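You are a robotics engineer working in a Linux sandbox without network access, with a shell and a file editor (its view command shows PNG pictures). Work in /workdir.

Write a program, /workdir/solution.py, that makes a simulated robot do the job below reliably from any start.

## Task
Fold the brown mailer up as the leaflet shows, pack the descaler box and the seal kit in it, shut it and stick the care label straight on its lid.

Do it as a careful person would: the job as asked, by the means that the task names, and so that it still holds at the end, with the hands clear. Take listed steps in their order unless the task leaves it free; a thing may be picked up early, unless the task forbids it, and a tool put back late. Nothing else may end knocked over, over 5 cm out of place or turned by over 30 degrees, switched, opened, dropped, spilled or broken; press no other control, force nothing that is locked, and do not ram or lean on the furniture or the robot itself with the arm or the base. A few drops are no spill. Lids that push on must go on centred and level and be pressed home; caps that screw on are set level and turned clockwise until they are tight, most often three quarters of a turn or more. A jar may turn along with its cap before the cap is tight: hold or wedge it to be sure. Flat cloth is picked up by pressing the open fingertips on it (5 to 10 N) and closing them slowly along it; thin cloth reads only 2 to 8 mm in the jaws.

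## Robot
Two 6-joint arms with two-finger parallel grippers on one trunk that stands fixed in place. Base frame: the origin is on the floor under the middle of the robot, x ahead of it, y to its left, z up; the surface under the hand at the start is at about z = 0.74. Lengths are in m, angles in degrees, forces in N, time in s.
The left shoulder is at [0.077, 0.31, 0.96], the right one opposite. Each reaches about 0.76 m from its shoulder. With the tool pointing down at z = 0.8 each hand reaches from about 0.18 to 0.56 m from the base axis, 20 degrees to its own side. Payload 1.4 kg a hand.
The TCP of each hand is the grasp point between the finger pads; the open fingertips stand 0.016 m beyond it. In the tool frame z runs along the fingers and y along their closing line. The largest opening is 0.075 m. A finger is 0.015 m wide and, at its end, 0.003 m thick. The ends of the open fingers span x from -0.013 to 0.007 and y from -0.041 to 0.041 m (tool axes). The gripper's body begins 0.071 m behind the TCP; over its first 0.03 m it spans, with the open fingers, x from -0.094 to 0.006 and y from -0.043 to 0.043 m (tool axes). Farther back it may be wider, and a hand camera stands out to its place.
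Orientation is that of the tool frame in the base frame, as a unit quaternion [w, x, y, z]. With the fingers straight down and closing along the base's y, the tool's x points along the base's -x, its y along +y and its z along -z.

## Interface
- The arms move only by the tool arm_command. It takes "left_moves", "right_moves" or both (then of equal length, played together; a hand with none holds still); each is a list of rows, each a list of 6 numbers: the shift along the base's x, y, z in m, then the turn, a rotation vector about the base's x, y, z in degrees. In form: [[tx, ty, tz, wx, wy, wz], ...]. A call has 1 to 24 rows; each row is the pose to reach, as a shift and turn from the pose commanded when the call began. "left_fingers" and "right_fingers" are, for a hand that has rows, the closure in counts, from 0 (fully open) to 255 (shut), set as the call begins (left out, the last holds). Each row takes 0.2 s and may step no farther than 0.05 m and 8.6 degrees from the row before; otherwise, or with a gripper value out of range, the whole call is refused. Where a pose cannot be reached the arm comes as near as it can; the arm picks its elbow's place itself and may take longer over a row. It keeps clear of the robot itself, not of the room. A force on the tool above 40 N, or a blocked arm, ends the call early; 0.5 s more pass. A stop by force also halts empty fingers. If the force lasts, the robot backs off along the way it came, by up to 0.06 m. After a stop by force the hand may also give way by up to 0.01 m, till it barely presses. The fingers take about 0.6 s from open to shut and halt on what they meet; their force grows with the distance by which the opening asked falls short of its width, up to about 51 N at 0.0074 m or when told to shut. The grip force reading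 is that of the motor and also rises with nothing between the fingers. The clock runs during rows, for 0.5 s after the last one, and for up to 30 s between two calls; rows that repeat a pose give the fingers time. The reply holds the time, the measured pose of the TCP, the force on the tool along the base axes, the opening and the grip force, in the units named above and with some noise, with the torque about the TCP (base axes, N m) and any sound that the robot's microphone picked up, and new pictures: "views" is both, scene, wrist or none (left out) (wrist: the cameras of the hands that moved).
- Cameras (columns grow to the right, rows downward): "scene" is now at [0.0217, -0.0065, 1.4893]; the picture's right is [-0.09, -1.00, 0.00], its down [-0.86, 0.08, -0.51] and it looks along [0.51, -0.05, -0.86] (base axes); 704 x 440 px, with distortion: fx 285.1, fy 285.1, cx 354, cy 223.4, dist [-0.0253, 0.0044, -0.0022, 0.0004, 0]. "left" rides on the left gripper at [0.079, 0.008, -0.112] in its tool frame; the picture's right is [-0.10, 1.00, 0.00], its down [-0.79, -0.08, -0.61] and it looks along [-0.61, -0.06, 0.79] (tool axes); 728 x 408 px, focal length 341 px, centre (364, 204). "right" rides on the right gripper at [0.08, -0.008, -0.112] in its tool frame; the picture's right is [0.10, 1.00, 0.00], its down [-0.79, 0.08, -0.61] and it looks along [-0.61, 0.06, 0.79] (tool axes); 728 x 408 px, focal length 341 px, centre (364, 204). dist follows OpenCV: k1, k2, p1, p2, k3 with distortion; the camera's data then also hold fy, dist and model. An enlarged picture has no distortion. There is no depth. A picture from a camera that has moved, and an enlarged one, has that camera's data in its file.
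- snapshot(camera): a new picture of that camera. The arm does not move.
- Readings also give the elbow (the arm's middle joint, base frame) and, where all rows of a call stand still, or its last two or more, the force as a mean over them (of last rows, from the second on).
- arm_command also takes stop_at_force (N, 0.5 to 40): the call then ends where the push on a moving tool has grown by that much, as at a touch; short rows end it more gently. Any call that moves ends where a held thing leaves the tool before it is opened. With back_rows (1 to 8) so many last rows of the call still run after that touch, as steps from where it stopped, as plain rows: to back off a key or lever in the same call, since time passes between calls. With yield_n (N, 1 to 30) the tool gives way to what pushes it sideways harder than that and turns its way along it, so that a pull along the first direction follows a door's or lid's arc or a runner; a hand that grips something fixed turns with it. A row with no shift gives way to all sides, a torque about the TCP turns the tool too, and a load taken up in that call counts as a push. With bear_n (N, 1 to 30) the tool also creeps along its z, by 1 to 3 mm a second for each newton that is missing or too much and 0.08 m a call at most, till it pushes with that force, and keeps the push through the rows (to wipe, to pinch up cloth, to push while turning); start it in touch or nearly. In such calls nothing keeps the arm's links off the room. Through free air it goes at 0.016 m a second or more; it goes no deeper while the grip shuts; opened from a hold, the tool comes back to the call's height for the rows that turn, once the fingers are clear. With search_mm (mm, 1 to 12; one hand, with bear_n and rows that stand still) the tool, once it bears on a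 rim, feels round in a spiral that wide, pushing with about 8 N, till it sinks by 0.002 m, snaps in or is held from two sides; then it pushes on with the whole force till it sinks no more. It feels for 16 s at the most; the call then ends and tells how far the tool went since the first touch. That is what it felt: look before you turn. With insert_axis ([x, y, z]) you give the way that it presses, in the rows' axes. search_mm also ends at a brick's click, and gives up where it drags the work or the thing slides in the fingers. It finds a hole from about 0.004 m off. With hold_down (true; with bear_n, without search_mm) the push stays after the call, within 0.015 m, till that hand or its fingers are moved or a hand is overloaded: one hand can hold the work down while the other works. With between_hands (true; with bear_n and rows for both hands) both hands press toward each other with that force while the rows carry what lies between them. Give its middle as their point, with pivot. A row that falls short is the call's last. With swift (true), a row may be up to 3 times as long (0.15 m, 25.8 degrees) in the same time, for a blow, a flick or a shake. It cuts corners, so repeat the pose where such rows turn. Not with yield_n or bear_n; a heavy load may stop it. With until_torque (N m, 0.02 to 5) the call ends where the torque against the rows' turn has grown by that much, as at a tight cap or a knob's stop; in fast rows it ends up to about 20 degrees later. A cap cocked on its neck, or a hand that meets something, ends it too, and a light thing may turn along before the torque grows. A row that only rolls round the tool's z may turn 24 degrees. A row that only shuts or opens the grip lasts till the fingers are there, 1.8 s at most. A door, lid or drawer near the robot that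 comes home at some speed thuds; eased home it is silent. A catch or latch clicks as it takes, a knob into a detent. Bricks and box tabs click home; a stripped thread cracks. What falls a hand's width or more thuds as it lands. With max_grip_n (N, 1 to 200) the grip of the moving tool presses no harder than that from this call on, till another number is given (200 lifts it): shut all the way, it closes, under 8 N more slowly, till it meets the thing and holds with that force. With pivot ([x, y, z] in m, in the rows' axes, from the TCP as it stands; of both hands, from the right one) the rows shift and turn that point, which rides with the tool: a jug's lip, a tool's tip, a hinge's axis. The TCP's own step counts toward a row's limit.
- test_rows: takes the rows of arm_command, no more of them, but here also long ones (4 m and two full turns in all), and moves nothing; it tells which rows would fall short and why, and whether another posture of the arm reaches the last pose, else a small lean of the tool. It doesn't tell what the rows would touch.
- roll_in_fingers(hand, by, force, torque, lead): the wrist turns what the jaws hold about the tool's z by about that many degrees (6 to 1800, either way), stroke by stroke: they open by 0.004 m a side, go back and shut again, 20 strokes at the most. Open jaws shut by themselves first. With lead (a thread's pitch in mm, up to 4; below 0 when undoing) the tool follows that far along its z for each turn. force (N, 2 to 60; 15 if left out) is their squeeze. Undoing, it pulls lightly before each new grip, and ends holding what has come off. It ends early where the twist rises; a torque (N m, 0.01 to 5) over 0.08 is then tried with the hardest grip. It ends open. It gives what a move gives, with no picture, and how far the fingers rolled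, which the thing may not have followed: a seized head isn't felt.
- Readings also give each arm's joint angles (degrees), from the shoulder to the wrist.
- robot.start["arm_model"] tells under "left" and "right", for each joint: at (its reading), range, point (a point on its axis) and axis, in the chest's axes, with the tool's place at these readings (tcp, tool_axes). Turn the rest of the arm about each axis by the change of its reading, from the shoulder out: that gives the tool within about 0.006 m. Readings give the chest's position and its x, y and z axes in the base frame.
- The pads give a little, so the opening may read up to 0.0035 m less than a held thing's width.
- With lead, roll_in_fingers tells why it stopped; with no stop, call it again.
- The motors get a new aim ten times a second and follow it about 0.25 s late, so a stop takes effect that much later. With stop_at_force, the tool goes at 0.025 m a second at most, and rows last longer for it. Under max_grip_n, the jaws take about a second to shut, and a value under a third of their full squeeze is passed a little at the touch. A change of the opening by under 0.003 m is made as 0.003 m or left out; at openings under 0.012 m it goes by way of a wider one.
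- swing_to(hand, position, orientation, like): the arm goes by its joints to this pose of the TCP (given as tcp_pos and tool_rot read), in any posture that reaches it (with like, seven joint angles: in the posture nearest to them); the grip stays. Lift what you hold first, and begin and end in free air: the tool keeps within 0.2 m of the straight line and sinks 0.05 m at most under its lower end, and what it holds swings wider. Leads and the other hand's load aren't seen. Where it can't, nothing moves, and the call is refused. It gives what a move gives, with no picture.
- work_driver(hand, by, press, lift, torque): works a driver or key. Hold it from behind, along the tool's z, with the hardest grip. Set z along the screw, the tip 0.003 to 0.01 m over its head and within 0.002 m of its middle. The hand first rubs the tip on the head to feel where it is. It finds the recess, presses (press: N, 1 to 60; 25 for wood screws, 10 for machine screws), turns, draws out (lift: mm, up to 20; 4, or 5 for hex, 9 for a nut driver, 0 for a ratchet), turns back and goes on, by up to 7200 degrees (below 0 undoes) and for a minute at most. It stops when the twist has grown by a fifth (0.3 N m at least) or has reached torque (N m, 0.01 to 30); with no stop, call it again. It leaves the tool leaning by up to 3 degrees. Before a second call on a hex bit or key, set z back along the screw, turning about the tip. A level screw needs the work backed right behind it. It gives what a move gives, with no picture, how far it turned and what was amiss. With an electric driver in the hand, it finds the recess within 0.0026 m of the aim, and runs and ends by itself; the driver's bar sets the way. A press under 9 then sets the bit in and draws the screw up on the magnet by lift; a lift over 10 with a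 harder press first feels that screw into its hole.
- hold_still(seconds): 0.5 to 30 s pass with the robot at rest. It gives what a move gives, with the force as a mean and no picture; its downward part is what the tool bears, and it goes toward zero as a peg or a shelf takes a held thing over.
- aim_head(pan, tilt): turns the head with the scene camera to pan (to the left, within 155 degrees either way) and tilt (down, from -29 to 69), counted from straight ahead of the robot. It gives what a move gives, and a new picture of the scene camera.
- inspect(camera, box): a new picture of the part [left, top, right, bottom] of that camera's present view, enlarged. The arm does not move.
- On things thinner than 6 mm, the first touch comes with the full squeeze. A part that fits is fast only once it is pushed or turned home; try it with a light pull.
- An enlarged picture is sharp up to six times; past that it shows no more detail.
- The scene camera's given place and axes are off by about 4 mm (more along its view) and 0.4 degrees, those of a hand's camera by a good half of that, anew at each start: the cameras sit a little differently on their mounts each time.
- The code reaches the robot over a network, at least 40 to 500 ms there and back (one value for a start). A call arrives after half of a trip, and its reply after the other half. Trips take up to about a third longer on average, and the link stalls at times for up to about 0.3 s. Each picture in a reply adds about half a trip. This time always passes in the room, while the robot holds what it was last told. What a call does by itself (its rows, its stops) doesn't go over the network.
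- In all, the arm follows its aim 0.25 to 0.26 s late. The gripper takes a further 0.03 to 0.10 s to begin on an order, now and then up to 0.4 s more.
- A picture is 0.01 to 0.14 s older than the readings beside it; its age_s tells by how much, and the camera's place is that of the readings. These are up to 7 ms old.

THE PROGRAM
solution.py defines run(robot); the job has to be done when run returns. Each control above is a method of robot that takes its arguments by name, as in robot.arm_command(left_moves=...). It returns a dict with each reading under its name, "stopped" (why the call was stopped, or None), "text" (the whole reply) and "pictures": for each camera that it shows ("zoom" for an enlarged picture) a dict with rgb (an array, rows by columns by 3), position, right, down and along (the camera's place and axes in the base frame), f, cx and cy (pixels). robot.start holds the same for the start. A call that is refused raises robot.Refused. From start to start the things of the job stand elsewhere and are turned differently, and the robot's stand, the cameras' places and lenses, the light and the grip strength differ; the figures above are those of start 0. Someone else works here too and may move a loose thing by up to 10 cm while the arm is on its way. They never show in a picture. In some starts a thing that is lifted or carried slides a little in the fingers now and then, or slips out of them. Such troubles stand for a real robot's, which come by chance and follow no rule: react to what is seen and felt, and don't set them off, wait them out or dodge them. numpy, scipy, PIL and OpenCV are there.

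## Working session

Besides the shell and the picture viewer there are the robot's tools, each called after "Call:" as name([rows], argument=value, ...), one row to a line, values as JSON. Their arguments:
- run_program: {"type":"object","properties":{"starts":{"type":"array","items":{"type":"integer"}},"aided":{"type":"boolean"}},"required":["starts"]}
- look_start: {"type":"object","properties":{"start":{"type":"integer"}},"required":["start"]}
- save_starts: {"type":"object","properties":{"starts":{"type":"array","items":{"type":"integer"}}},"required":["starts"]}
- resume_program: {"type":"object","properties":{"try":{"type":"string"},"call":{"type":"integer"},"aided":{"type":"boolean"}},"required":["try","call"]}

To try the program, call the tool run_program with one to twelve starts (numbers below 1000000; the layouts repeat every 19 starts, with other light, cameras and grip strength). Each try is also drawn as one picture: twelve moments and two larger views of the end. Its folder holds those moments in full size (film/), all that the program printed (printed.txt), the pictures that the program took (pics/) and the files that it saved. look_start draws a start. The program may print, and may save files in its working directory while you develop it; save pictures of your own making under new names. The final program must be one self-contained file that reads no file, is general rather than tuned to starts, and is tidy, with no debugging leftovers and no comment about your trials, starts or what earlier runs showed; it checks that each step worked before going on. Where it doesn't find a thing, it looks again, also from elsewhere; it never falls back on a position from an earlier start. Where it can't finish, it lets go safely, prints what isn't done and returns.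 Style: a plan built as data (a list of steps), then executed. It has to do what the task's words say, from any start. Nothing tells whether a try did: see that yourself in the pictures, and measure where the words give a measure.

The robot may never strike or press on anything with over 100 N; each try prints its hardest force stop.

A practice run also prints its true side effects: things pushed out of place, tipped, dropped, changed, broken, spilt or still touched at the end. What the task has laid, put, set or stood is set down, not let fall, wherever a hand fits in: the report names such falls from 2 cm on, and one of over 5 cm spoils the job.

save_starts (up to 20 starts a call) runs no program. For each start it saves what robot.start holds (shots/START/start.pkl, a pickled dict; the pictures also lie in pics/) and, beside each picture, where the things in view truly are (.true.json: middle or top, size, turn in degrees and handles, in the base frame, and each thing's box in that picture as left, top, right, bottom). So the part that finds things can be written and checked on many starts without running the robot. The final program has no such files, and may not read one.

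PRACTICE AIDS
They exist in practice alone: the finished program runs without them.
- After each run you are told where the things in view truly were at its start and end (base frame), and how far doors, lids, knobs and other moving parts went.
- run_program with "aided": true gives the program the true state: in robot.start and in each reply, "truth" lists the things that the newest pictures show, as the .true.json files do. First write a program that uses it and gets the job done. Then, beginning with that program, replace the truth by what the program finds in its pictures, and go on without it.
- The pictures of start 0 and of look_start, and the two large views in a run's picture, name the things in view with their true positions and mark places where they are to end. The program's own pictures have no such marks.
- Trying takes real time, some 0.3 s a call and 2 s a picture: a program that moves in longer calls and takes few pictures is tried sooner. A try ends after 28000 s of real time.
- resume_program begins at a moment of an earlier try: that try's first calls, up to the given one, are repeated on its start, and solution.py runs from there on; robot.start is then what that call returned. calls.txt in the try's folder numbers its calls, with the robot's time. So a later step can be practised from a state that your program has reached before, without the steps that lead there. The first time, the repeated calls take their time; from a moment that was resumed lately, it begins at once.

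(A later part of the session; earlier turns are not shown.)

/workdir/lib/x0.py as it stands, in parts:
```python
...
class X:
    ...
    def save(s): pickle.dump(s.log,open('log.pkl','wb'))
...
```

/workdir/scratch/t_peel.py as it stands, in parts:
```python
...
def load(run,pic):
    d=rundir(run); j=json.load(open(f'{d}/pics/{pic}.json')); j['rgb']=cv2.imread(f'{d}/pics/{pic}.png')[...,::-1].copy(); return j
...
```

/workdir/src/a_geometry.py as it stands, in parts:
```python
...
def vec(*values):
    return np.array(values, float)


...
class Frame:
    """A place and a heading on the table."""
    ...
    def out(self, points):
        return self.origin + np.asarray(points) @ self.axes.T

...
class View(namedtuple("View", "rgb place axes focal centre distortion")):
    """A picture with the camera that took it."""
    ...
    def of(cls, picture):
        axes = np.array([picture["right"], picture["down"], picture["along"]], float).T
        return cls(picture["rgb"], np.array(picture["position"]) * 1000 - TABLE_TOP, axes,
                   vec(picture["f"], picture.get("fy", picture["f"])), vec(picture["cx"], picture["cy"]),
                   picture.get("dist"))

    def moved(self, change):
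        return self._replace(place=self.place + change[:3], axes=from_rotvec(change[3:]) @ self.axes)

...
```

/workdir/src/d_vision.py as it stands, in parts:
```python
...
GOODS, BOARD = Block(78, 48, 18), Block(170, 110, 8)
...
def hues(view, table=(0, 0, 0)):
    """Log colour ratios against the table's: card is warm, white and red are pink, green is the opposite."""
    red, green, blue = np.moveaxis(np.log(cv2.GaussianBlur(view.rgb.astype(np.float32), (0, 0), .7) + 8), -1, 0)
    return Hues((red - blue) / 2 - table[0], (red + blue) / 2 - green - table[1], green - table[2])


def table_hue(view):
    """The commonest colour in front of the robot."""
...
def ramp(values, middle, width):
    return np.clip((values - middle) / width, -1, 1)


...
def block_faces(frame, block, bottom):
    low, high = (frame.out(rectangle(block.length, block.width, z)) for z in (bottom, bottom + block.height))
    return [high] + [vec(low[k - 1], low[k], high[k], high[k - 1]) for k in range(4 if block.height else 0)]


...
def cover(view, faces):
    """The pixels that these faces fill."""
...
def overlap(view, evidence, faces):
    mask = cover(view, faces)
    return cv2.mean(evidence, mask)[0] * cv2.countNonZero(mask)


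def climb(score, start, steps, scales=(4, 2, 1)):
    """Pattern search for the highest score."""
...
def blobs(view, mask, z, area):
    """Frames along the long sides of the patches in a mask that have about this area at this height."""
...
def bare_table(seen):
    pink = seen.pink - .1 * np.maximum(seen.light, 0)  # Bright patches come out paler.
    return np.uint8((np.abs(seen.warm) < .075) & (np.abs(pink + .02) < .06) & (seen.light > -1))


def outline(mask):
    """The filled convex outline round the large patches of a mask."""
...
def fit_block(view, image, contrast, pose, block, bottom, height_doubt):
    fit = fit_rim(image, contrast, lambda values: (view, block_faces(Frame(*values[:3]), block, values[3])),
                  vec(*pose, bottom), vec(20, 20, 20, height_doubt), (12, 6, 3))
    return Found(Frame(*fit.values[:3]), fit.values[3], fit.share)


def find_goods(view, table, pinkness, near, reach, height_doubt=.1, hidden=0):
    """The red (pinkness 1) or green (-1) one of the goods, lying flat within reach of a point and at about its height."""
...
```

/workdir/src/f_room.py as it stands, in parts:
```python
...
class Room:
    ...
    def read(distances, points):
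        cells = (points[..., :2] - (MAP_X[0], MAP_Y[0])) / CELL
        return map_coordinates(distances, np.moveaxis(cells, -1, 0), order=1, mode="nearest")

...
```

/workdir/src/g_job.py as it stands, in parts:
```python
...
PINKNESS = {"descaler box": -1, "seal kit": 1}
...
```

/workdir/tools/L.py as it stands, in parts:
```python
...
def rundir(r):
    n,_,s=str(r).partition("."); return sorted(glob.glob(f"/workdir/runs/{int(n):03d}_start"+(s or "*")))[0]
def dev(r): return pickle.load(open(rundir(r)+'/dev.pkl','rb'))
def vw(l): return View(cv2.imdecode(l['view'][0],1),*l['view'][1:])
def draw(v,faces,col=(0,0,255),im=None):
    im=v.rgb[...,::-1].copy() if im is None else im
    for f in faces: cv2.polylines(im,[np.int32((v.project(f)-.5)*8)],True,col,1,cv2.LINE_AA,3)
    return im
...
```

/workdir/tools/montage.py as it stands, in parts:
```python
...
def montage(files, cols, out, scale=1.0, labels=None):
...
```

View /workdir/scratch/m.png

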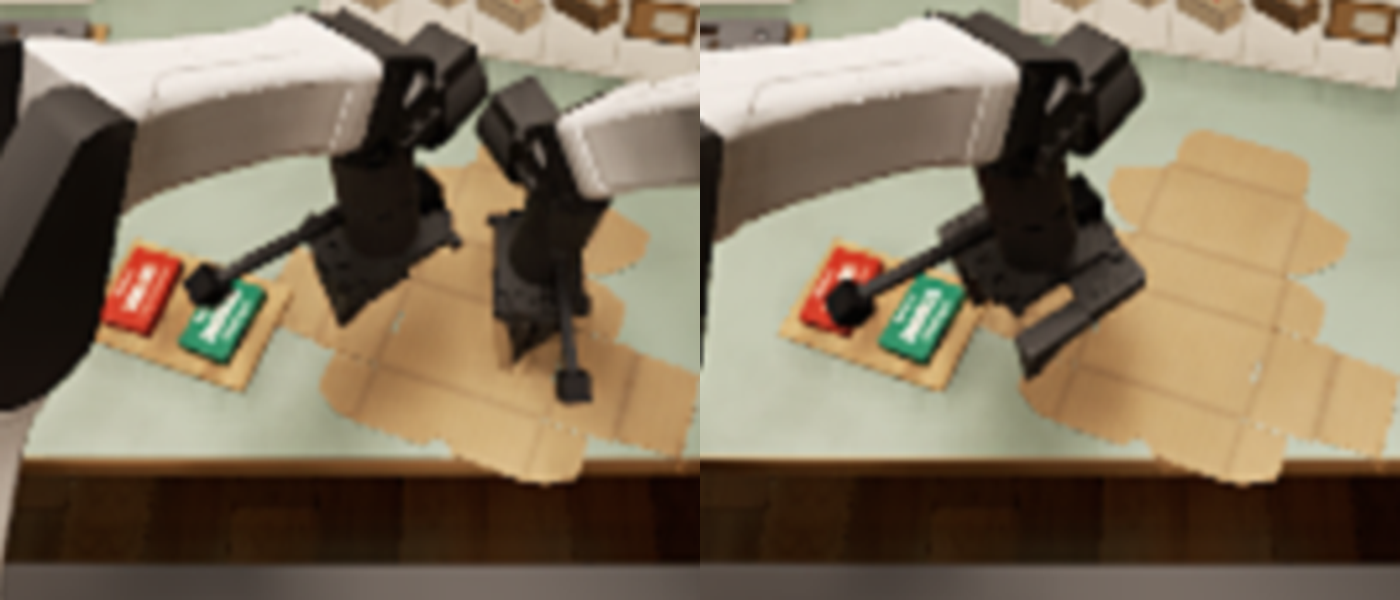

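Call:
run_program(starts=[1011], aided=true)

```text
start 1011: the program ran to its end; ended at 178 s after 67 calls; force stops 0; side effects: none; picture: runs/100_start1011/film.png
truly, at the start (base frame, m): brown mailer middle [0.384, -0.026, 0.741], turned -110.0 degrees; descaler box middle [0.403, 0.204, 0.759], turned -22.0 degrees; brown mailer inside top [0.387, -0.027, 0.742], turned -110.0 degrees; seal kit middle [0.431, 0.283, 0.758], turned -17.0 degrees; care label middle [0.494, -0.383, 0.815], turned -126.0 degrees; brown mailer right front ear middle [0.282, -0.094, 0.741], turned to -0.0 degrees (shut 90.0, open 0.0); brown mailer right outer wall middle [0.346, -0.129, 0.741], turned to -0.0 degrees (shut 90.0, open 0.0); brown mailer right wall top middle [0.336, -0.159, 0.741], turned to 0.0 degrees (shut 90.0, open 0.0); brown mailer front wall middle [0.313, -0.001, 0.741], turned to 0.1 degrees (shut 90.0, open 0.0); brown mailer right inner wall middle [0.326, -0.188, 0.741], turned to 0.0 degrees (shut 90.0, open 0.0); brown mailer right back ear middle [0.419, -0.143, 0.741], turned to -0.0 degrees (shut 90.0, open 0.0); brown mailer back wall middle [0.454, -0.051, 0.741], turned to -0.1 degrees (shut 90.0, open 0.0); brown mailer left front ear middle [0.348, 0.091, 0.741], turned to 0.0 degrees (shut 90.0, open 0.0); brown mailer right lid wing middle [0.492, -0.164, 0.741], turned to -0.0 degrees (shut 90.0, open 0.0); brown mailer left outer wall middle [0.421, 0.078, 0.741], turned to 0.0 degrees (shut 90.0, open 0.0); brown mailer lid middle [0.524, -0.076, 0.741], turned to 0.0 degrees (shut 90.0, open 0.0)
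truly, at the end (base frame, m): brown mailer middle [0.361, -0.061, 0.741], turned -95.0 degrees; descaler box middle [0.411, 0.228, 0.757], turned -23.0 degrees; brown mailer inside top [0.365, -0.061, 0.742], turned -95.0 degrees; seal kit middle [0.441, 0.306, 0.757], turned -18.0 degrees; care label middle [0.494, -0.383, 0.815], turned -126.0 degrees; brown mailer right inner wall middle [0.346, -0.232, 0.741], turned to -0.0 degrees (shut 90.0, open 0.0); label feeder middle [0.542, -0.419, 0.777], turned -126.0 degrees; care set board middle [0.426, 0.267, 0.744], turned -21.0 degrees; brown mailer right wall top middle [0.348, -0.201, 0.741], turned to 0.1 degrees (shut 90.0, open 0.0); trim ring middle [0.581, 0.44, 0.758], turned -90.0 degrees; brown mailer right outer wall middle [0.351, -0.17, 0.741], turned to -0.0 degrees (shut 90.0, open 0.0); trim ring middle [0.581, 0.37, 0.758], turned -90.0 degrees; brown mailer right front ear middle [0.279, -0.152, 0.741], turned to 0.0 degrees (shut 90.0, open 0.0); brown mailer right back ear middle [0.425, -0.165, 0.741], turned to 0.0 degrees (shut 90.0, open 0.0); panel dial middle [0.629, 0.44, 0.756], turned -90.0 degrees; panel dial rack middle [0.621, 0.405, 0.749], turned -90.0 degrees
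truly, parts that move: brown mailer right front ear turns from 90 (shut) to 0 (open) degrees: -0 at the start, -0 to -0 on the way, 0 at the end; brown mailer right outer wall turns from 90 (shut) to 0 (open) degrees: -0 at the start, -0 to -0 on the way, -0 at the end; brown mailer right wall top turns from 90 (shut) to 0 (open) degrees: 0 at the start, 0 to 0.1 on the way, 0.1 at the end; brown mailer front wall turns from 90 (shut) to 0 (open) degrees: 0.1 at the start, 0.1 to 0.1 on the way, 0.1 at the end; brown mailer right inner wall turns from 90 (shut) to 0 (open) degrees: 0 at the start, 0 to 0 on the way, -0 at the end; brown mailer right back ear turns from 90 (shut) to 0 (open) degrees: -0 at the start, -0 to -0 on the way, 0 at the end; brown mailer back wall turns from 90 (shut) to 0 (open) degrees: -0.1 at the start, -0.1 to 0 on the way, -0 at the end; brown mailer left front ear turns from 90 (shut) to 0 (open) degrees: 0 at the start, 0 to 0 on the way, 0 at the end
1
  #63 [360.2 -60.3 -95.1] e[-0.8  0.7 -0.1] s0.91 
  #67 [360.1 -60.2 -95.1] e[-0.9  0.8 -0.1] s0.90 
  goal [362.1 -60.2 -94.1] [31. 34. 17.] [29. 66. 42. 26.] [101.  23.  27.  93.] 0.65 now 0.68
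MOVED
  #47 descaler box [ 8. 24. -2.] near 45 in clear the board out of the way
  #47 seal kit [10. 23. -1.] near 128 in clear the board out of the way
  #47 care set board [ 9. 24. -1.] near 88 in clear the board out of the way

============================================================================================================================================================================================================================================================================================================================================================================================================================================================================================================================================================================================================================================================================================================================================================================================================================================================================================================================================================================================================================================================================================================================================================================================================================================================================================================================================================================================================================================================================================================================================================================================================================================================================================================================================================================================================================================================================================================================================================================
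 DONE calls 67 real 90 sim 174.3 clicks 0 retries [] box [361. -61. -95.] seal [-373.   48.   17.] y77 t0 desc [-292.   25.   17.] y72 t0 care [309. 161.  75.] y-31 t0
```

```bash
cd /workdir; cat src/d_vision.py; cat tools/L.py; cat runs/099_start1011/pics/011_zoom.json
```

```text
# ---------------------------------------------------------------- seeing

Hues = namedtuple("Hues", "warm pink light")
Block = namedtuple("Block", "length width height")
Found = namedtuple("Found", "frame bottom share")
NOT_FOUND = Found(None, 0, 0)
GOODS, BOARD = Block(78, 48, 18), Block(170, 110, 8)
CREASE_RANGES = {"wall": (0, 115), "lid": (-20, 95), "flap": (-5, 115), "ear": (-40, 130), "wing": (-30, 130)}
LABEL, FEEDER, LABEL_TO_FEEDER = Block(80, 46, 0), Block(120, 118, 75), 60


def hues(view, table=(0, 0, 0)):
    """Log colour ratios against the table's: card is warm, white and red are pink, green is the opposite."""
    red, green, blue = np.moveaxis(np.log(cv2.GaussianBlur(view.rgb.astype(np.float32), (0, 0), .7) + 8), -1, 0)
    return Hues((red - blue) / 2 - table[0], (red + blue) / 2 - green - table[1], green - table[2])


def table_hue(view):
    """The commonest colour in front of the robot."""
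    pixels = view.project(grid(np.arange(330, 620, 8), np.arange(-450, 450, 8), [0]))
    samples = np.column_stack([view.sample(image, pixels) for image in hues(view)])
    samples = samples[samples[:, 2] > np.nanpercentile(samples[:, 2], 80) - .5]
    votes = (np.linalg.norm(samples[::20, None, :2] - samples[:, :2], axis=2) < .025).sum(1)
    return np.median(samples[np.linalg.norm(samples[:, :2] - samples[::20][votes.argmax(), :2], axis=1) < .03], 0)


def ramp(values, middle, width):
    return np.clip((values - middle) / width, -1, 1)


def card_evidence(seen):
    """1 on card, -1 on the table, 0 on whatever may hide either."""
    lit = (seen.light > -1) | ((seen.warm > .15) & (seen.pink < .05))
    return ramp(seen.warm, .075, .04) * (lit & (np.abs(seen.pink) < .04 + np.abs(seen.warm) / 4))


def lit_warmth(view):
    seen = hues(view)
    return np.where(seen.light > 4.2, seen.warm, np.nan)


def block_faces(frame, block, bottom):
    low, high = (frame.out(rectangle(block.length, block.width, z)) for z in (bottom, bottom + block.height))
    return [high] + [vec(low[k - 1], low[k], high[k], high[k - 1]) for k in range(4 if block.height else 0)]


def mailer_faces(frame, angles):
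    return [frame.out(PANELS[name].corners @ rotation.T + shift) for name, (rotation, shift) in placements(angles).items()]


def cover(view, faces):
    """The pixels that these faces fill."""
    mask = np.zeros(view.rgb.shape[:2], np.uint8)
    pixels = np.int32(8 * np.clip(view.project(np.concatenate(faces)) - .5, -9999, 9999))
    for corners in np.split(pixels, np.cumsum([len(face) for face in faces[:-1]])):
        cv2.fillPoly(mask, [corners], 1, shift=3)
    return mask


def overlap(view, evidence, faces):
    mask = cover(view, faces)
    return cv2.mean(evidence, mask)[0] * cv2.countNonZero(mask)


def climb(score, start, steps, scales=(4, 2, 1)):
    """Pattern search for the highest score."""
    best, top, changes = start, score(start), np.diag(steps)[np.flatnonzero(steps)]
    for scale in scales:
        last = None
        while top != last:
            last = top
            for change in scale * np.vstack([changes, -changes]):
                while (value := score(best + change)) > top:
                    best, top = best + change, value
    return best, top


def rim_samples(view, faces):
    """Points on the outer rim of the faces as blends of their corners, with outward normals in the picture."""
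    corners, mask = np.concatenate(faces), cover(view, faces).astype(np.float32)
    blends, directions = edge_blends(faces, 3)
    points = blends @ corners
    pixels = view.project(points)
    normals = (view.project(points + directions) - pixels) @ vec((0, -1), (1, 0))
    normals /= np.linalg.norm(normals, axis=1, keepdims=True) + 1e-9
    outward = view.sample(mask, pixels - 2.5 * normals) - view.sample(mask, pixels + 2.5 * normals)
    keep = np.abs(outward) > .7
    return blends[keep], normals[keep] * np.sign(outward[keep, None])


Fit = namedtuple("Fit", "values matches share information")


def fit_rim(image, contrast, model, guess, spread, reaches):
    """Fits a model's rim to the places where the image drops, seeking within ever fewer pixels of it.

    The model turns values into a view and faces.
    """
    values, nothing = guess, Fit(guess, 0, 0, None)
    for reach in reaches:
        view, faces = model(values)
        blends, normals = rim_samples(view, faces)
        pixels = view.project(blends @ np.concatenate(faces))
        offsets = np.arange(-reach - 2, reach + 2.1, .5)
        profiles = view.sample(image, pixels[:, None] + normals[:, None] * offsets[:, None])
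        drops = np.nan_to_num(profiles[:, :-8] - profiles[:, 8:])
        peaks, found = drops.argmax(1)[:, None], drops.max(1) > contrast
        if found.sum() < 20:
            return nothing
        weights = np.maximum(drops - .6 * drops.max(1, keepdims=True), 1e-9) * (np.abs(np.arange(drops.shape[1]) - peaks) < 8)
        targets = pixels + normals * (weights @ offsets[4:-4] / weights.sum(1))[:, None]

        def misfit(trial):
            view, faces = model(trial)
            gaps = ((view.project(blends @ np.concatenate(faces)) - targets) * normals).sum(1)
            return np.r_[gaps[found], (trial - guess) / spread]

        result = least_squares(misfit, values, loss="cauchy", f_scale=max(.5, reach / 6), max_nfev=20)
        values = result.x
    matches = int((np.abs(result.fun[:-len(guess)]) < 1.2).sum())
    return Fit(values, matches, matches / len(found), result.jac.T @ result.jac)


def blobs(view, mask, z, area):
    """Frames along the long sides of the patches in a mask that have about this area at this height."""
    contours, _ = cv2.findContours(cv2.morphologyEx(np.uint8(mask), cv2.MORPH_CLOSE, np.ones((3, 3))),
                                   cv2.RETR_LIST, cv2.CHAIN_APPROX_SIMPLE)
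    frames = []
    for contour in contours:
        centre, sides, yaw = cv2.minAreaRect(np.float32(view.onto(contour[:, 0] + .5, z)[:, :2]))
        if .4 < sides[0] * sides[1] / area < 2.5:
            frames.append(Frame(*centre, yaw + 90 * (sides[0] < sides[1])))
    return frames


def bare_table(seen):
    pink = seen.pink - .1 * np.maximum(seen.light, 0)  # Bright patches come out paler.
    return np.uint8((np.abs(seen.warm) < .075) & (np.abs(pink + .02) < .06) & (seen.light > -1))


def outline(mask):
    """The filled convex outline round the large patches of a mask."""
    _, regions, sizes, _ = cv2.connectedComponentsWithStats(cv2.morphologyEx(mask, cv2.MORPH_OPEN, np.ones((5, 5))))
    areas = sizes[regions, cv2.CC_STAT_AREA] * (regions > 0)
    wide = cv2.findNonZero(np.uint8(areas > areas.max() / 6))
    if wide is None:
        raise Trouble("the table is not to be seen")
    return cv2.fillConvexPoly(0 * mask, cv2.convexHull(wide), 1)


def densest(view, evidence, width, z):
    """Yields the places on the table, well apart, where the evidence is strongest over so many pixels."""
    places = grid(np.arange(250, 700, 10), np.arange(-600, 450, 10), [z])
    density = np.nan_to_num(view.sample(cv2.blur(evidence, (width, width)), view.project(places)), nan=-1)
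    while True:
        place = places[density.argmax()]
        density[np.linalg.norm(places - place, axis=1) < 110] = -1
        yield place


def find_blank(view, table):
    """The flat blank, wherever it lies and however it is turned."""
    small, warmth, blank = view.shrunk(2), lit_warmth(view), BLANK - BLANK_MIDDLE
    seen = hues(small, table)
    evidence = np.where(outline(bare_table(seen)), card_evidence(seen), np.float32(-.3))
    found = sorted((climb(lambda pose: overlap(small, evidence, [Frame(*pose).out(blank)]), vec(*middle[:2], yaw), (4, 4, 2))
                    for middle in islice(densest(small, evidence, 35, 0), 2) for yaw in range(0, 360, 24)), key=lambda each: -each[1])
    fits = [fit_rim(warmth, .06, lambda pose: (view, [Frame(*pose).out(blank)]), pose, vec(20, 20, 10), (8, 4, 2))
            for pose, _ in found[:12]]
    best = max(fits, key=lambda fit: fit.matches)
    return Found(Frame(*best.values).shifted(*-BLANK_MIDDLE[:2]), 0, best.share)


def fit_block(view, image, contrast, pose, block, bottom, height_doubt):
    fit = fit_rim(image, contrast, lambda values: (view, block_faces(Frame(*values[:3]), block, values[3])),
                  vec(*pose, bottom), vec(20, 20, 20, height_doubt), (12, 6, 3))
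    return Found(Frame(*fit.values[:3]), fit.values[3], fit.share)


def find_goods(view, table, pinkness, near, reach, height_doubt=.1, hidden=0):
    """The red (pinkness 1) or green (-1) one of the goods, lying flat within reach of a point and at about its height."""
    bottom = near[2]
    colour = np.where(hidden, np.nan, pinkness * hues(view, table).pink)
    evidence = np.nan_to_num(ramp(colour, .12, .05) + .3)
    found = [climb(lambda pose: overlap(view, evidence, block_faces(Frame(*pose), GOODS, bottom)), seed.pose, (1, 1, 2))
             for seed in blobs(view, evidence > .3, bottom + GOODS.height, GOODS.length * GOODS.width)
             if np.linalg.norm(seed.origin - near) < reach]
    return max((fit_block(view, colour, .07, pose, GOODS, bottom, height_doubt) for pose, _ in found),
               key=lambda each: each.share, default=NOT_FOUND)


def feeder_of(label):
    return label.shifted(0, LABEL_TO_FEEDER)


def whiteness(view):
    """Brightness in blue as a share of the brightest patch's, with the label's print wiped out."""
    blue = cv2.morphologyEx(cv2.GaussianBlur(view.rgb[..., 2].astype(np.float32), (0, 0), .7), cv2.MORPH_CLOSE, np.ones((7, 7)))
    return blue / np.percentile(blue, 99.7)


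def refind_label(view, frame, height, height_doubt):
    """The label, lying level near where it is expected."""
    white = whiteness(view)
    evidence = ramp(white, .84, .07)
    pose, _ = climb(lambda pose: overlap(view, evidence, block_faces(Frame(*pose), LABEL, height)), frame.pose, (1, 1, 1))
    return fit_block(view, white, .1, pose, LABEL, height, height_doubt)


def find_label(view, table):
    """The white label on its dark feeder, with v toward the feeder."""
    seen = hues(view, table)
    white = np.where(seen.light < -.45, ramp(seen.light, -.45, .2), np.maximum(ramp(seen.pink, .02, .02), -.3))
    dark = -ramp(seen.light, -.55, .2)

    def score(pose):
        label = block_faces(Frame(*pose), LABEL, FEEDER.height)
        return overlap(view, white - dark, label) + overlap(view, dark, label + block_faces(feeder_of(Frame(*pose)), FEEDER, 0))

    found = []
    for feeder in islice(densest(view, dark * outline(bare_table(seen)), 50, FEEDER.height), 4):
        climbs = [climb(score, Frame(*feeder[:2], yaw).shifted(0, -LABEL_TO_FEEDER).pose, (1, 1, 1), (8, 3, 1))
                  for yaw in range(0, 360, 45)]
        found += [refind_label(view, Frame(*pose), FEEDER.height, .1) for pose, _ in sorted(climbs, key=lambda each: -each[1])[:3]]
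    return max(found, key=lambda each: each.share)


def sharpness(view):
    """High on the edges and corrugated rims of the card, a little below zero on its faces."""
    slope = np.tanh(np.hypot(*np.gradient(hues(view).light)) / .08)
    return 2 * cv2.GaussianBlur(slope, (0, 0), 1.3) - cv2.GaussianBlur(slope, (0, 0), 5) - .25


def visible_edges(view, faces):
    lines = np.zeros(view.rgb.shape[:2], np.uint8)
    for face in sorted(faces, key=lambda face: -np.linalg.norm(face.mean(0) - view.place)):
        corners = [np.int32(8 * np.clip(view.project(face) - .5, -9999, 9999))]
        cv2.polylines(cv2.fillPoly(lines, corners, 0, shift=3), corners, True, 1, 2, shift=3)
    return lines


def unhidden(view, balls):
    """The pixels that none of these balls hides."""
    mask = np.ones(view.rgb.shape[:2], np.uint8)
    for at, radius in balls:
        depth = (at - view.place) @ view.axes[:, 2]
        if depth > 2 * radius:
            cv2.circle(mask, np.int32(view.project(at)).tolist(), int(radius * view.focal[0] / depth), 0, -1)
    return mask


def card_on_table(view, table, on_table, balls):
    """Card evidence for the unhidden pixels that have the table top behind them."""
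    rows, columns = view.rgb.shape[:2]
    pixels = grid(np.arange(rows), np.arange(columns))[:, ::-1] + .5
    return card_evidence(hues(view, table)) * unhidden(view, balls) * on_table(view.onto(pixels, 0)).reshape(rows, columns)


def find_mailer(view, table, on_table, balls, frame, angles, worked, locked):
    """The mailer near where it was, with the creases just worked on as expected or anywhere else.

    Returns its frame, its angles and how well card fills its outline.
    """
    small, clear = view.shrunk(2), unhidden(view, balls)
    evidence, edges = card_on_table(small, table, on_table, balls), sharpness(view) * clear
    loose = worked + [name for name in angles if name not in worked and name not in locked]
    ranges = [CREASE_RANGES[name.split()[-1]] for name in worked]
    usual = vec(*frame.pose, *(angles[name] for name in loose))

    def angles_of(values):
        return {**angles, **dict(zip(loose, values[3:]))}

    def faces(values):
        return mailer_faces(Frame(*values[:3]), angles_of(values))

    def score(values):
        if any(not low <= angle <= high for angle, (low, high) in zip(values[3:], ranges)):
            return -np.inf
        shape = faces(values)
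        return overlap(small, evidence, shape) + (edges[visible_edges(view, shape) > 0].sum() - np.abs(values - usual)[3:].sum()) / 2

    values = usual
    for _ in range(2):
        values, _ = climb(score, values, [.7, .7, .5] + [0] * len(loose), (16, 6, 2, 1))
        for index, (low, high) in enumerate(ranges, 3):
            trials = np.tile(values, ((high - low) // 3 + 1, 1))
            trials[:, index] = np.linspace(low, high, len(trials))
            values = max([values, *trials], key=score)
    values, top = climb(score, values, [.5, .5, .3] + [1] * len(loose), (4, 2, 1))
    fitted = fit_rim(np.where(clear, lit_warmth(view), np.nan), .06, lambda values: (view, faces(values)), values,
                     vec(3, 3, 2, *[1.5] * len(loose)), (5, 3, 2)).values
    # The rim gives the finer measure, except of creases that show by their edges within the outline.
    kept = [index < 3 or score(np.where(pick, fitted, values)) > top - 150 for index, pick in enumerate(np.eye(len(values)))]
    values = np.where(kept, fitted, values)
    inside = evidence[cover(small, faces(values)) * unhidden(small, balls) > 0]
    return Frame(*values[:3]), angles_of(values), ((inside > .5).sum() - 8 * (inside < -.5).sum()) / max(len(inside), 1)


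def find_moved_mailer(view, table, on_table, balls, frame, angles):
    """Roughly where the mailer lies after it was pushed a hand's width or so."""
    evidence, edges = card_on_table(view, table, on_table, balls), sharpness(view) * unhidden(view, balls)
    shape = mailer_faces(Frame(0, 0, 0), angles)

    def score(pose):
        faces = [Frame(*pose).out(face) for face in shape]
        return overlap(view, evidence, faces) + 2 * edges[visible_edges(view, faces) > 0].sum()

    seeds = sorted(frame.pose + grid(np.arange(-100, 101, 25), np.arange(-100, 101, 25), [-30, 0, 30]), key=score)
    return Frame(*max((climb(score, seed, (2, 2, 2)) for seed in seeds[-6:]), key=lambda found: found[1])[0])
import pickle,sys,glob,os
src=''.join(open(f).read() for f in sorted(glob.glob('/workdir/src/[a-y]_*.py'))); exec(src)
np.set_printoptions(precision=1,suppress=True,linewidth=200)
sys.path.insert(0,'/workdir/tools'); from montage import montage
def rundir(r):
    n,_,s=str(r).partition("."); return sorted(glob.glob(f"/workdir/runs/{int(n):03d}_start"+(s or "*")))[0]
def dev(r): return pickle.load(open(rundir(r)+'/dev.pkl','rb'))
def vw(l): return View(cv2.imdecode(l['view'][0],1),*l['view'][1:])
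def draw(v,faces,col=(0,0,255),im=None):
    im=v.rgb[...,::-1].copy() if im is None else im
    for f in faces: cv2.polylines(im,[np.int32((v.project(f)-.5)*8)],True,col,1,cv2.LINE_AA,3)
    return im
def tang(t): return {n:t['brown mailer '+n]['now'] for n in PANELS if 'now' in t.get('brown mailer '+n,{})}
_z=open('/workdir/src/z_dev.py').read(); exec(_z[_z.index('def plain'):_z.index('def tr(')])
def endjob(r): return unplain(pickle.load(open(glob.glob(rundir(r)+'/end_*.pkl')[0],'rb'))[2])
def joints(arm,side,moves,F):
    p=poses_of(moves,side); return arm.joints_for(F.out(p.tcp),F.axes@p.tool)
{"position": [0.0213, 0.0002, 1.4886], "right": [0.0016, -1.0, 0.0], "down": [-0.8652, -0.0014, -0.5015], "along": [0.5015, 0.0008, -0.8652], "f": 446.6, "cx": 352.3, "cy": 212.5, "age_s": 0.043}
```

```bash
cd /workdir; grep -n "class View" -A45 src/a_geometry.py | head -70; cat runs/099_start1011/pics/004_scene.json; cat >> tools/L.py <<'E'
def picv(r,n):
    import json; from PIL import Image
    f=glob.glob(rundir(r)+f'/pics/{n:03d}_*.png')[0]; d=json.load(open(f[:-3]+'json')); d['rgb']=np.array(Image.open(f).convert('RGB')); return View.of(d)
E
cat > scratch/t_g.py <<'E'
exec(open('/workdir/tools/L.py').read())
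r='99.1011'
table=table_hue(picv(r,4)); ims=[]
for n in (5,11,72,91):
    v=picv(r,n); im=None
    for p in (-1,1):
        f=find_goods(v,table,p,vec(450,0,8),650); print(n,p,f.frame.pose,f.share)
        im=draw(v,block_faces(f.frame,GOODS,8),im=im)
    ims.append(im)
montage(ims,2,'/workdir/scratch/m.png',1.0,[5,11,72,91])
E
python3 scratch/t_g.py
```

```text
121:class View(namedtuple("View", "rgb place axes focal centre distortion")):
122-    """A picture with the camera that took it."""
123-
124-    @classmethod
125-    def of(cls, picture):
126-        axes = np.array([picture["right"], picture["down"], picture["along"]], float).T
127-        return cls(picture["rgb"], np.array(picture["position"]) * 1000 - TABLE_TOP, axes,
128-                   vec(picture["f"], picture.get("fy", picture["f"])), vec(picture["cx"], picture["cy"]),
129-                   picture.get("dist"))
130-
131-    def moved(self, change):
132-        return self._replace(place=self.place + change[:3], axes=from_rotvec(change[3:]) @ self.axes)
133-
134-    def shrunk(self, times):
135-        rgb = cv2.resize(self.rgb, None, fx=1 / times, fy=1 / times, interpolation=cv2.INTER_AREA)
136-        return self._replace(rgb=rgb, focal=self.focal / times, centre=self.centre / times)
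137-
138-    def onto(self, pixels, z):
139-        """Where the rays of these pixels come to a height, leaving distortion aside."""
140-        rays = np.column_stack([(pixels - self.centre) / self.focal, np.ones(len(pixels))]) @ self.axes.T
141-        return self.place + rays * ((z - self.place[2]) / np.minimum(rays[:, 2:], -.01))
142-
143-    def project(self, points):
144-        seen = (points - self.place) @ self.axes
145-        x, y = np.moveaxis(seen[..., :2] / np.maximum(seen[..., 2:], 1), -1, 0)
146-        if self.distortion is not None:
147-            k1, k2, p1, p2, k3 = self.distortion
148-            r2 = x * x + y * y
149-            gain = 1 + r2 * (k1 + r2 * (k2 + r2 * k3))
150-            x, y = (x * gain + 2 * p1 * x * y + p2 * (r2 + 2 * x * x),
151-                    y * gain + p1 * (r2 + 2 * y * y) + 2 * p2 * x * y)
152-        return self.centre + self.focal * np.stack([x, y], -1)
153-
154-    def sample(self, image, pixels):
155-        """The image's values at these pixels; nan outside the picture."""
156-        return map_coordinates(image, [pixels[..., 1] - .5, pixels[..., 0] - .5], order=1, cval=np.nan)
157-
158-
159-# ---------------------------------------------------------------- the mailer's blank
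160-
161-Panel = namedtuple("Panel", "parent hinge axis corners")
162-EAR = [(78.4, 47.8), (115.5, 47.8), (119.8, 52), (119.8, 86.8), (95, 101.4), (78.4, 102.4)]
163-WING = [(72.8, 106), (80, 106.9), (89, 110), (97.5, 115.5), (106, 123), (114, 132.5), (122.5, 144),
164-        (122.5, 171.5), (72.8, 189)]
165-TUCK = [(68.7, 194), (68.7, 225), (67, 233.5), (62.3, 240.6), (55, 245.3), (46.7, 247)]
166-NOTCH = [(0, -93.6), (5.2, -95), (9, -98.7), (10.3, -103.8), (78.4, -103.8)]
{"position": [0.0213, 0.0002, 1.4886], "right": [0.0016, -1.0, 0.0], "down": [-0.8651, -0.0014, -0.5016], "along": [0.5016, 0.0008, -0.8651], "f": 288.0, "cx": 354.0, "cy": 223.4, "fy": 288.0, "dist": [-0.0253, 0.0044, -0.0022, 0.0004, 0], "model": "radial", "age_s": 0.016}5 -1 [413.  207.5 158.4] 0.7597402597402597
5 1 [441.1 286.6 166.5] 0.625
11 -1 [413.  207.5 158.3] 0.7682119205298014
11 1 [441.1 286.6 166.8] 0.6516129032258065
72 -1 [413.  207.3 158.5] 0.7662337662337663
72 1 [441.5 286.5 166.7] 0.6289308176100629
91 -1 [413.  207.5 158.1] 0.7124183006535948
91 1 [441.1 286.6 167. ] 0.6490066225165563
```

```bash
cd /workdir; cat > solution.py <<'E'
def run(robot):
    s = robot.start
    print({k: s[k] for k in ('left_tcp_pos','left_tool_rot','left_wrist_force','left_grip_width','right_tcp_pos','text')})
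    robot.snapshot(camera='left')
    robot.inspect(camera='scene', box=[220,160,420,300])
E
```

```text
(no output)
```

Call:
resume_program(try="099_start1011", call=47, aided=true)

```text
start 1011: the program ran to its end; ended at 125 s after 2 calls; force stops 0; side effects: cs box is still touched; picture: runs/101_start1011/film.png
truly, at the start (base frame, m): brown mailer middle [0.384, -0.026, 0.741], turned -110.0 degrees; descaler box middle [0.403, 0.204, 0.759], turned -22.0 degrees; brown mailer inside top [0.387, -0.027, 0.742], turned -110.0 degrees; seal kit middle [0.431, 0.283, 0.758], turned -17.0 degrees; care label middle [0.494, -0.383, 0.815], turned -126.0 degrees; brown mailer right front ear middle [0.282, -0.094, 0.741], turned to -0.0 degrees (shut 90.0, open 0.0); brown mailer right outer wall middle [0.346, -0.129, 0.741], turned to -0.0 degrees (shut 90.0, open 0.0); brown mailer right wall top middle [0.336, -0.159, 0.741], turned to 0.0 degrees (shut 90.0, open 0.0); brown mailer front wall middle [0.313, -0.001, 0.741], turned to 0.1 degrees (shut 90.0, open 0.0); brown mailer right inner wall middle [0.326, -0.188, 0.741], turned to 0.0 degrees (shut 90.0, open 0.0); brown mailer right back ear middle [0.419, -0.143, 0.741], turned to -0.0 degrees (shut 90.0, open 0.0); brown mailer back wall middle [0.454, -0.051, 0.741], turned to -0.1 degrees (shut 90.0, open 0.0); brown mailer left front ear middle [0.348, 0.091, 0.741], turned to 0.0 degrees (shut 90.0, open 0.0); brown mailer right lid wing middle [0.492, -0.164, 0.741], turned to -0.0 degrees (shut 90.0, open 0.0); brown mailer left outer wall middle [0.421, 0.078, 0.741], turned to 0.0 degrees (shut 90.0, open 0.0); brown mailer lid middle [0.524, -0.076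, 0.741], turned to 0.0 degrees (shut 90.0, open 0.0)
truly, at the end (base frame, m): brown mailer middle [0.384, -0.026, 0.741], turned -110.0 degrees; descaler box middle [0.403, 0.204, 0.759], turned -22.0 degrees; brown mailer inside top [0.388, -0.027, 0.742], turned -110.0 degrees; seal kit middle [0.431, 0.283, 0.758], turned -17.0 degrees; brown mailer left front ear middle [0.348, 0.091, 0.741], turned to 0.0 degrees (shut 90.0, open 0.0); brown mailer right outer wall middle [0.347, -0.13, 0.741], turned to 0.0 degrees (shut 90.0, open 0.0); brown mailer back wall middle [0.455, -0.051, 0.741], turned to 0.0 degrees (shut 90.0, open 0.0); brown mailer front wall middle [0.314, -0.001, 0.741], turned to 0.0 degrees (shut 90.0, open 0.0); brown mailer right back ear middle [0.42, -0.143, 0.741], turned to 0.0 degrees (shut 90.0, open 0.0); brown mailer left outer wall middle [0.421, 0.078, 0.741], turned to 0.0 degrees (shut 90.0, open 0.0); brown mailer right front ear middle [0.282, -0.094, 0.741], turned to 0.0 degrees (shut 90.0, open 0.0); brown mailer left wall top middle [0.431, 0.107, 0.741], turned to 0.0 degrees (shut 90.0, open 0.0); brown mailer right wall top middle [0.336, -0.159, 0.741], turned to -0.0 degrees (shut 90.0, open 0.0); brown mailer left inner wall middle [0.442, 0.136, 0.741], turned to -0.1 degrees (shut 90.0, open 0.0); brown mailer right inner wall middle [0.326, -0.188, 0.741], turned to -0.0 degrees (shut 90.0, open 0.0); care set board middle [0.417, 0.243, 0.745], turned -20.0 degrees
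truly, parts that move: brown mailer right front ear turns from 90 (shut) to 0 (open) degrees: -0 at the start, -0 to -0 on the way, 0 at the end; brown mailer right outer wall turns from 90 (shut) to 0 (open) degrees: -0 at the start, -0 to -0 on the way, 0 at the end; brown mailer right wall top turns from 90 (shut) to 0 (open) degrees: 0 at the start, 0 to 0 on the way, -0 at the end; brown mailer front wall turns from 90 (shut) to 0 (open) degrees: 0.1 at the start, 0 to 0.1 on the way, 0 at the end; brown mailer right inner wall turns from 90 (shut) to 0 (open) degrees: 0 at the start, 0 to 0 on the way, -0 at the end; brown mailer right back ear turns from 90 (shut) to 0 (open) degrees: -0 at the start, -0 to -0 on the way, 0 at the end; brown mailer back wall turns from 90 (shut) to 0 (open) degrees: -0.1 at the start, -0.1 to 0 on the way, 0 at the end; brown mailer left front ear turns from 90 (shut) to 0 (open) degrees: 0 at the start, 0 to 0 on the way, 0 at the end
{'left_tcp_pos': [0.3316, 0.1214, 0.7609], 'left_tool_rot': [-0.029, 0.419, 0.907, -0.018], 'left_wrist_force': [-4.1, 3.1, 0.7], 'left_grip_width': 0.0749, 'right_tcp_pos': [0.3715, -0.0655, 0.757], 'text': "t: 123.7\nleft_tcp_pos: [0.3316, 0.1214, 0.7609]\nleft_tool_rot: [-0.029, 0.419, 0.907, -0.018]\nleft_wrist_force: [-4.1, 3.1, 0.7]\nleft_torque: [-0.02, -0.04, -0.01]\nleft_grip_width: 0.0749\nleft_grasp_force: 0.1\nleft_joint angles: [34.1, 39.6, 0.0, 104.7, 38.6, 87.4, -15.5]\nleft_elbow: [0.2159, 0.1939, 1.1631]\nright_tcp_pos: [0.3715, -0.0655, 0.757]\nright_tool_rot: [-0.026, -0.017, 0.996, 0.084]\nright_wrist_force: [0.8, 0.0, 15.6]\nright_torque: [0.05, -0.1, -0.01]\nright_grip_width: 0.0\nright_grasp_force: 34.4\nright_joint angles: [29.8, 46.9, 0.0, 92.7, 38.3, 80.1, 28.0]\nright_elbow: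 [0.245, -0.1939, 1.1401]\nleft joints allow a turn about the tool's z of: [100.0, -140.0]\nchest position: [-0.0003, 0.0, 0.9599]\nchest axes: [[1.0, 0.0, 0.0002], [0.0, 1.0, 0.0], [-0.0002, 0.0, 1.0]]\nhead pan, tilt: [0.1, 59.9]"}
```

```bash
cd /workdir; cat > scratch/t_g.py <<'E'
exec(open('/workdir/tools/L.py').read())
r='99.1011'
table=table_hue(picv(r,4)); ims=[]
for n in (11,72):
    view=picv(r,n).moved(vec(-3,0,0,0,.4,0)); im=None
    for p in (-1,1):
        bottom=8; colour=p*hues(view,table).pink; evidence=ramp(colour,.12,.05)+.3
        for seed in blobs(view, evidence > .3, bottom + GOODS.height, GOODS.length * GOODS.width):
            pose,top=climb(lambda pose: overlap(view, evidence, block_faces(Frame(*pose), GOODS, bottom)), seed.pose, (1, 1, 2))
            f=fit_block(view, colour, .07, pose, GOODS, bottom, .1)
            m=cover(view,block_faces(f.frame,GOODS,8))
            print(n,p,f.frame.pose,round(f.share,2),round(top),round(cv2.mean(evidence,m)[0],2))
            im=draw(view,block_faces(f.frame,GOODS,8),im=im)
    ims.append(im)
montage(ims,2,'/workdir/scratch/m.png',1.0,[11,72])
E
python3 scratch/t_g.py
```

```text
11 -1 [403.2 206.7 158.5] 0.75 1078 0.81
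11 -1 [567.3 347.1  45.5] 0.23 -215 -0.26
11 -1 [570.4 413.6  54.6] 0.32 -227 -0.15
11 -1 [730.5 689.   89.9] 0.44 346 0.37
11 1 [ 216.3 -199.1    0.2] 0.42 1700 0.97
11 1 [232.4  75.6  89.1] 0.58 607 0.35
11 1 [431.1 285.4 166.7] 0.64 1280 1.02
72 -1 [403.2 206.6 158.7] 0.72 1079 0.81
72 -1 [555.2 364.8  24.3] 0.25 -212 -0.27
72 -1 [570.4 413.5  54.7] 0.33 -226 -0.15
72 -1 [732.4 689.5  94.2] 0.45 352 0.39
72 1 [ 231.4 -205.2   89.9] 0.37 1592 0.85
72 1 [232.5  75.8  89.4] 0.54 540 0.32
72 1 [231.2 200.9  90.2] 0.41 -406 -0.28
72 1 [431.2 285.4 166.8] 0.63 1299 0.99
```

View /workdir/scratch/m.png

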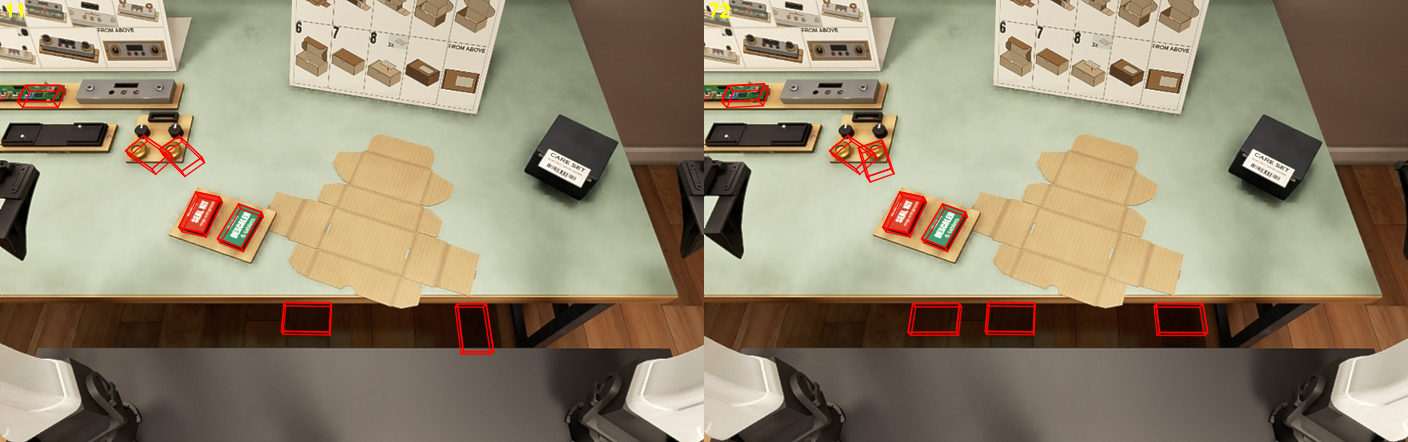

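```bash
cd /workdir; cat > scratch/t_g2.py <<'E'
exec(open('/workdir/tools/L.py').read())
import json
rows=[]
def cands(view,table,p):
    seen=hues(view,table); colour=p*seen.pink; evidence=ramp(colour,.12,.05)+.3; out=[]
    top_=outline(bare_table(seen))
    for seed in blobs(view, evidence > .3, 26, GOODS.length * GOODS.width):
        if np.linalg.norm(seed.origin-vec(450,0,8))>650: continue
        pose,top=climb(lambda pose: overlap(view, evidence, block_faces(Frame(*pose), GOODS, 8)), seed.pose, (1, 1, 2))
        f=fit_block(view, colour, .07, pose, GOODS, 8, .1); m=cover(view,block_faces(f.frame,GOODS,8))
        out.append((*f.frame.pose[:2],f.share,cv2.mean(evidence,m)[0],cv2.mean(seen.light,m)[0],cv2.mean(colour,m)[0],cv2.mean(top_,m)[0]))
    return out
seenstarts=set()
for d in sorted(glob.glob('/workdir/runs/0[89]*_start*/dev.pkl'))[::-1]:
    s=d.split('_start')[1].split('/')[0]
    if s in seenstarts: continue
    D=pickle.load(open(d,'rb'))
    if not D.get('rooms'): continue
    seenstarts.add(s)
    for l in D['rooms'][:2]:
        v=vw(l)
        for n,p in PINKNESS.items():
            if n not in l['truth']: continue
            c=np.array(l['truth'][n]['centre'][:2])*1000
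            for k in cands(v,l['table'],p): rows.append((int(s),p,np.linalg.norm(np.array(k[:2])-c)<25,*k))
rows=np.array(rows,float); np.save('scratch/goods_c.npy',rows)
np.set_printoptions(precision=2)
for p in (-1,1):
    t=rows[(rows[:,1]==p)&(rows[:,2]==1)]; f=rows[(rows[:,1]==p)&(rows[:,2]==0)]
    print(p,len(t),'true min',t[:,5:].min(0),'max',t[:,5:].max(0))
    print(f[np.argsort(-f[:,5]*f[:,6])[:10]])
E
python3 scratch/t_g2.py
```

```text
-1 62 true min [ 0.61  0.72 -0.38  0.26  1.  ] max [ 0.89  0.95 -0.22  0.32  1.  ]
[[199.    -1.     0.   570.71 442.91   0.37   0.04  -0.42   0.11   1.  ]
 [199.    -1.     0.   568.89 438.78   0.4    0.02  -0.41   0.11   1.  ]
 [198.    -1.     0.   577.27 450.35   0.21  -0.    -0.32   0.09   1.  ]
 [222.    -1.     0.   518.24 344.06   0.41  -0.01  -0.36   0.1    1.  ]
 [210.    -1.     0.   570.92 490.21   0.35  -0.02  -0.44   0.1    1.  ]
 [196.    -1.     0.   569.23 453.88   0.39  -0.02  -0.44   0.1    1.  ]
 [222.    -1.     0.   531.59 363.66   0.4   -0.03  -0.36   0.1    1.  ]
 [196.    -1.     0.   568.32 442.11   0.39  -0.03  -0.44   0.1    1.  ]
 [210.    -1.     0.   585.35 504.51   0.31  -0.04  -0.44   0.09   1.  ]
 [  4.    -1.     0.   568.87 392.14   0.41  -0.03  -0.45   0.09   1.  ]]
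1 62 true min [ 0.53  0.83 -0.99  0.23  1.  ] max [ 0.93  1.2  -0.68  0.39  1.  ]
[[   3.      1.      0.    255.68 -142.65    0.54    1.22   -2.44    0.24    0.  ]
 [ 210.      1.      0.    222.68 -170.84    0.58    1.     -2.5     0.19    0.  ]
 [ 210.      1.      0.    231.01 -170.4     0.52    1.     -2.5     0.19    0.  ]
 [ 212.      1.      0.    253.65 -144.43    0.38    1.06   -2.42    0.21    0.  ]
 [   4.      1.      0.    215.6  -189.87    0.54    0.74   -2.13    0.16    0.  ]
 [  15.      1.      0.    227.93 -168.56    0.56    0.56   -2.14    0.15    0.  ]
 [   4.      1.      0.    221.47 -194.61    0.41    0.74   -2.15    0.16    0.  ]
 [ 193.      1.      0.    260.56 -197.93    0.49    0.61   -2.44    0.15    0.  ]
 [ 199.      1.      0.    231.17 -195.63    0.48    0.58   -2.42    0.15    0.  ]
 [ 199.      1.      0.    230.76 -198.03    0.53    0.52   -2.41    0.14    0.  ]]
```

```bash
cd /workdir; cat > solution.py <<'E'
def run(robot):
    s = robot.start
    print(s['text'])
    print([(t['name'],t['centre'],t['yaw'],t.get('tilt')) for t in s['truth'] if 'label' in t['name']])
    r=robot.snapshot(camera='right')
    print([(t['name'],t['centre'],t['yaw'],t.get('tilt')) for t in r['truth'] if 'label' in t['name']])
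    robot.inspect(camera='scene', box=[400,110,600,250])
E
```

```text
(no output)
```

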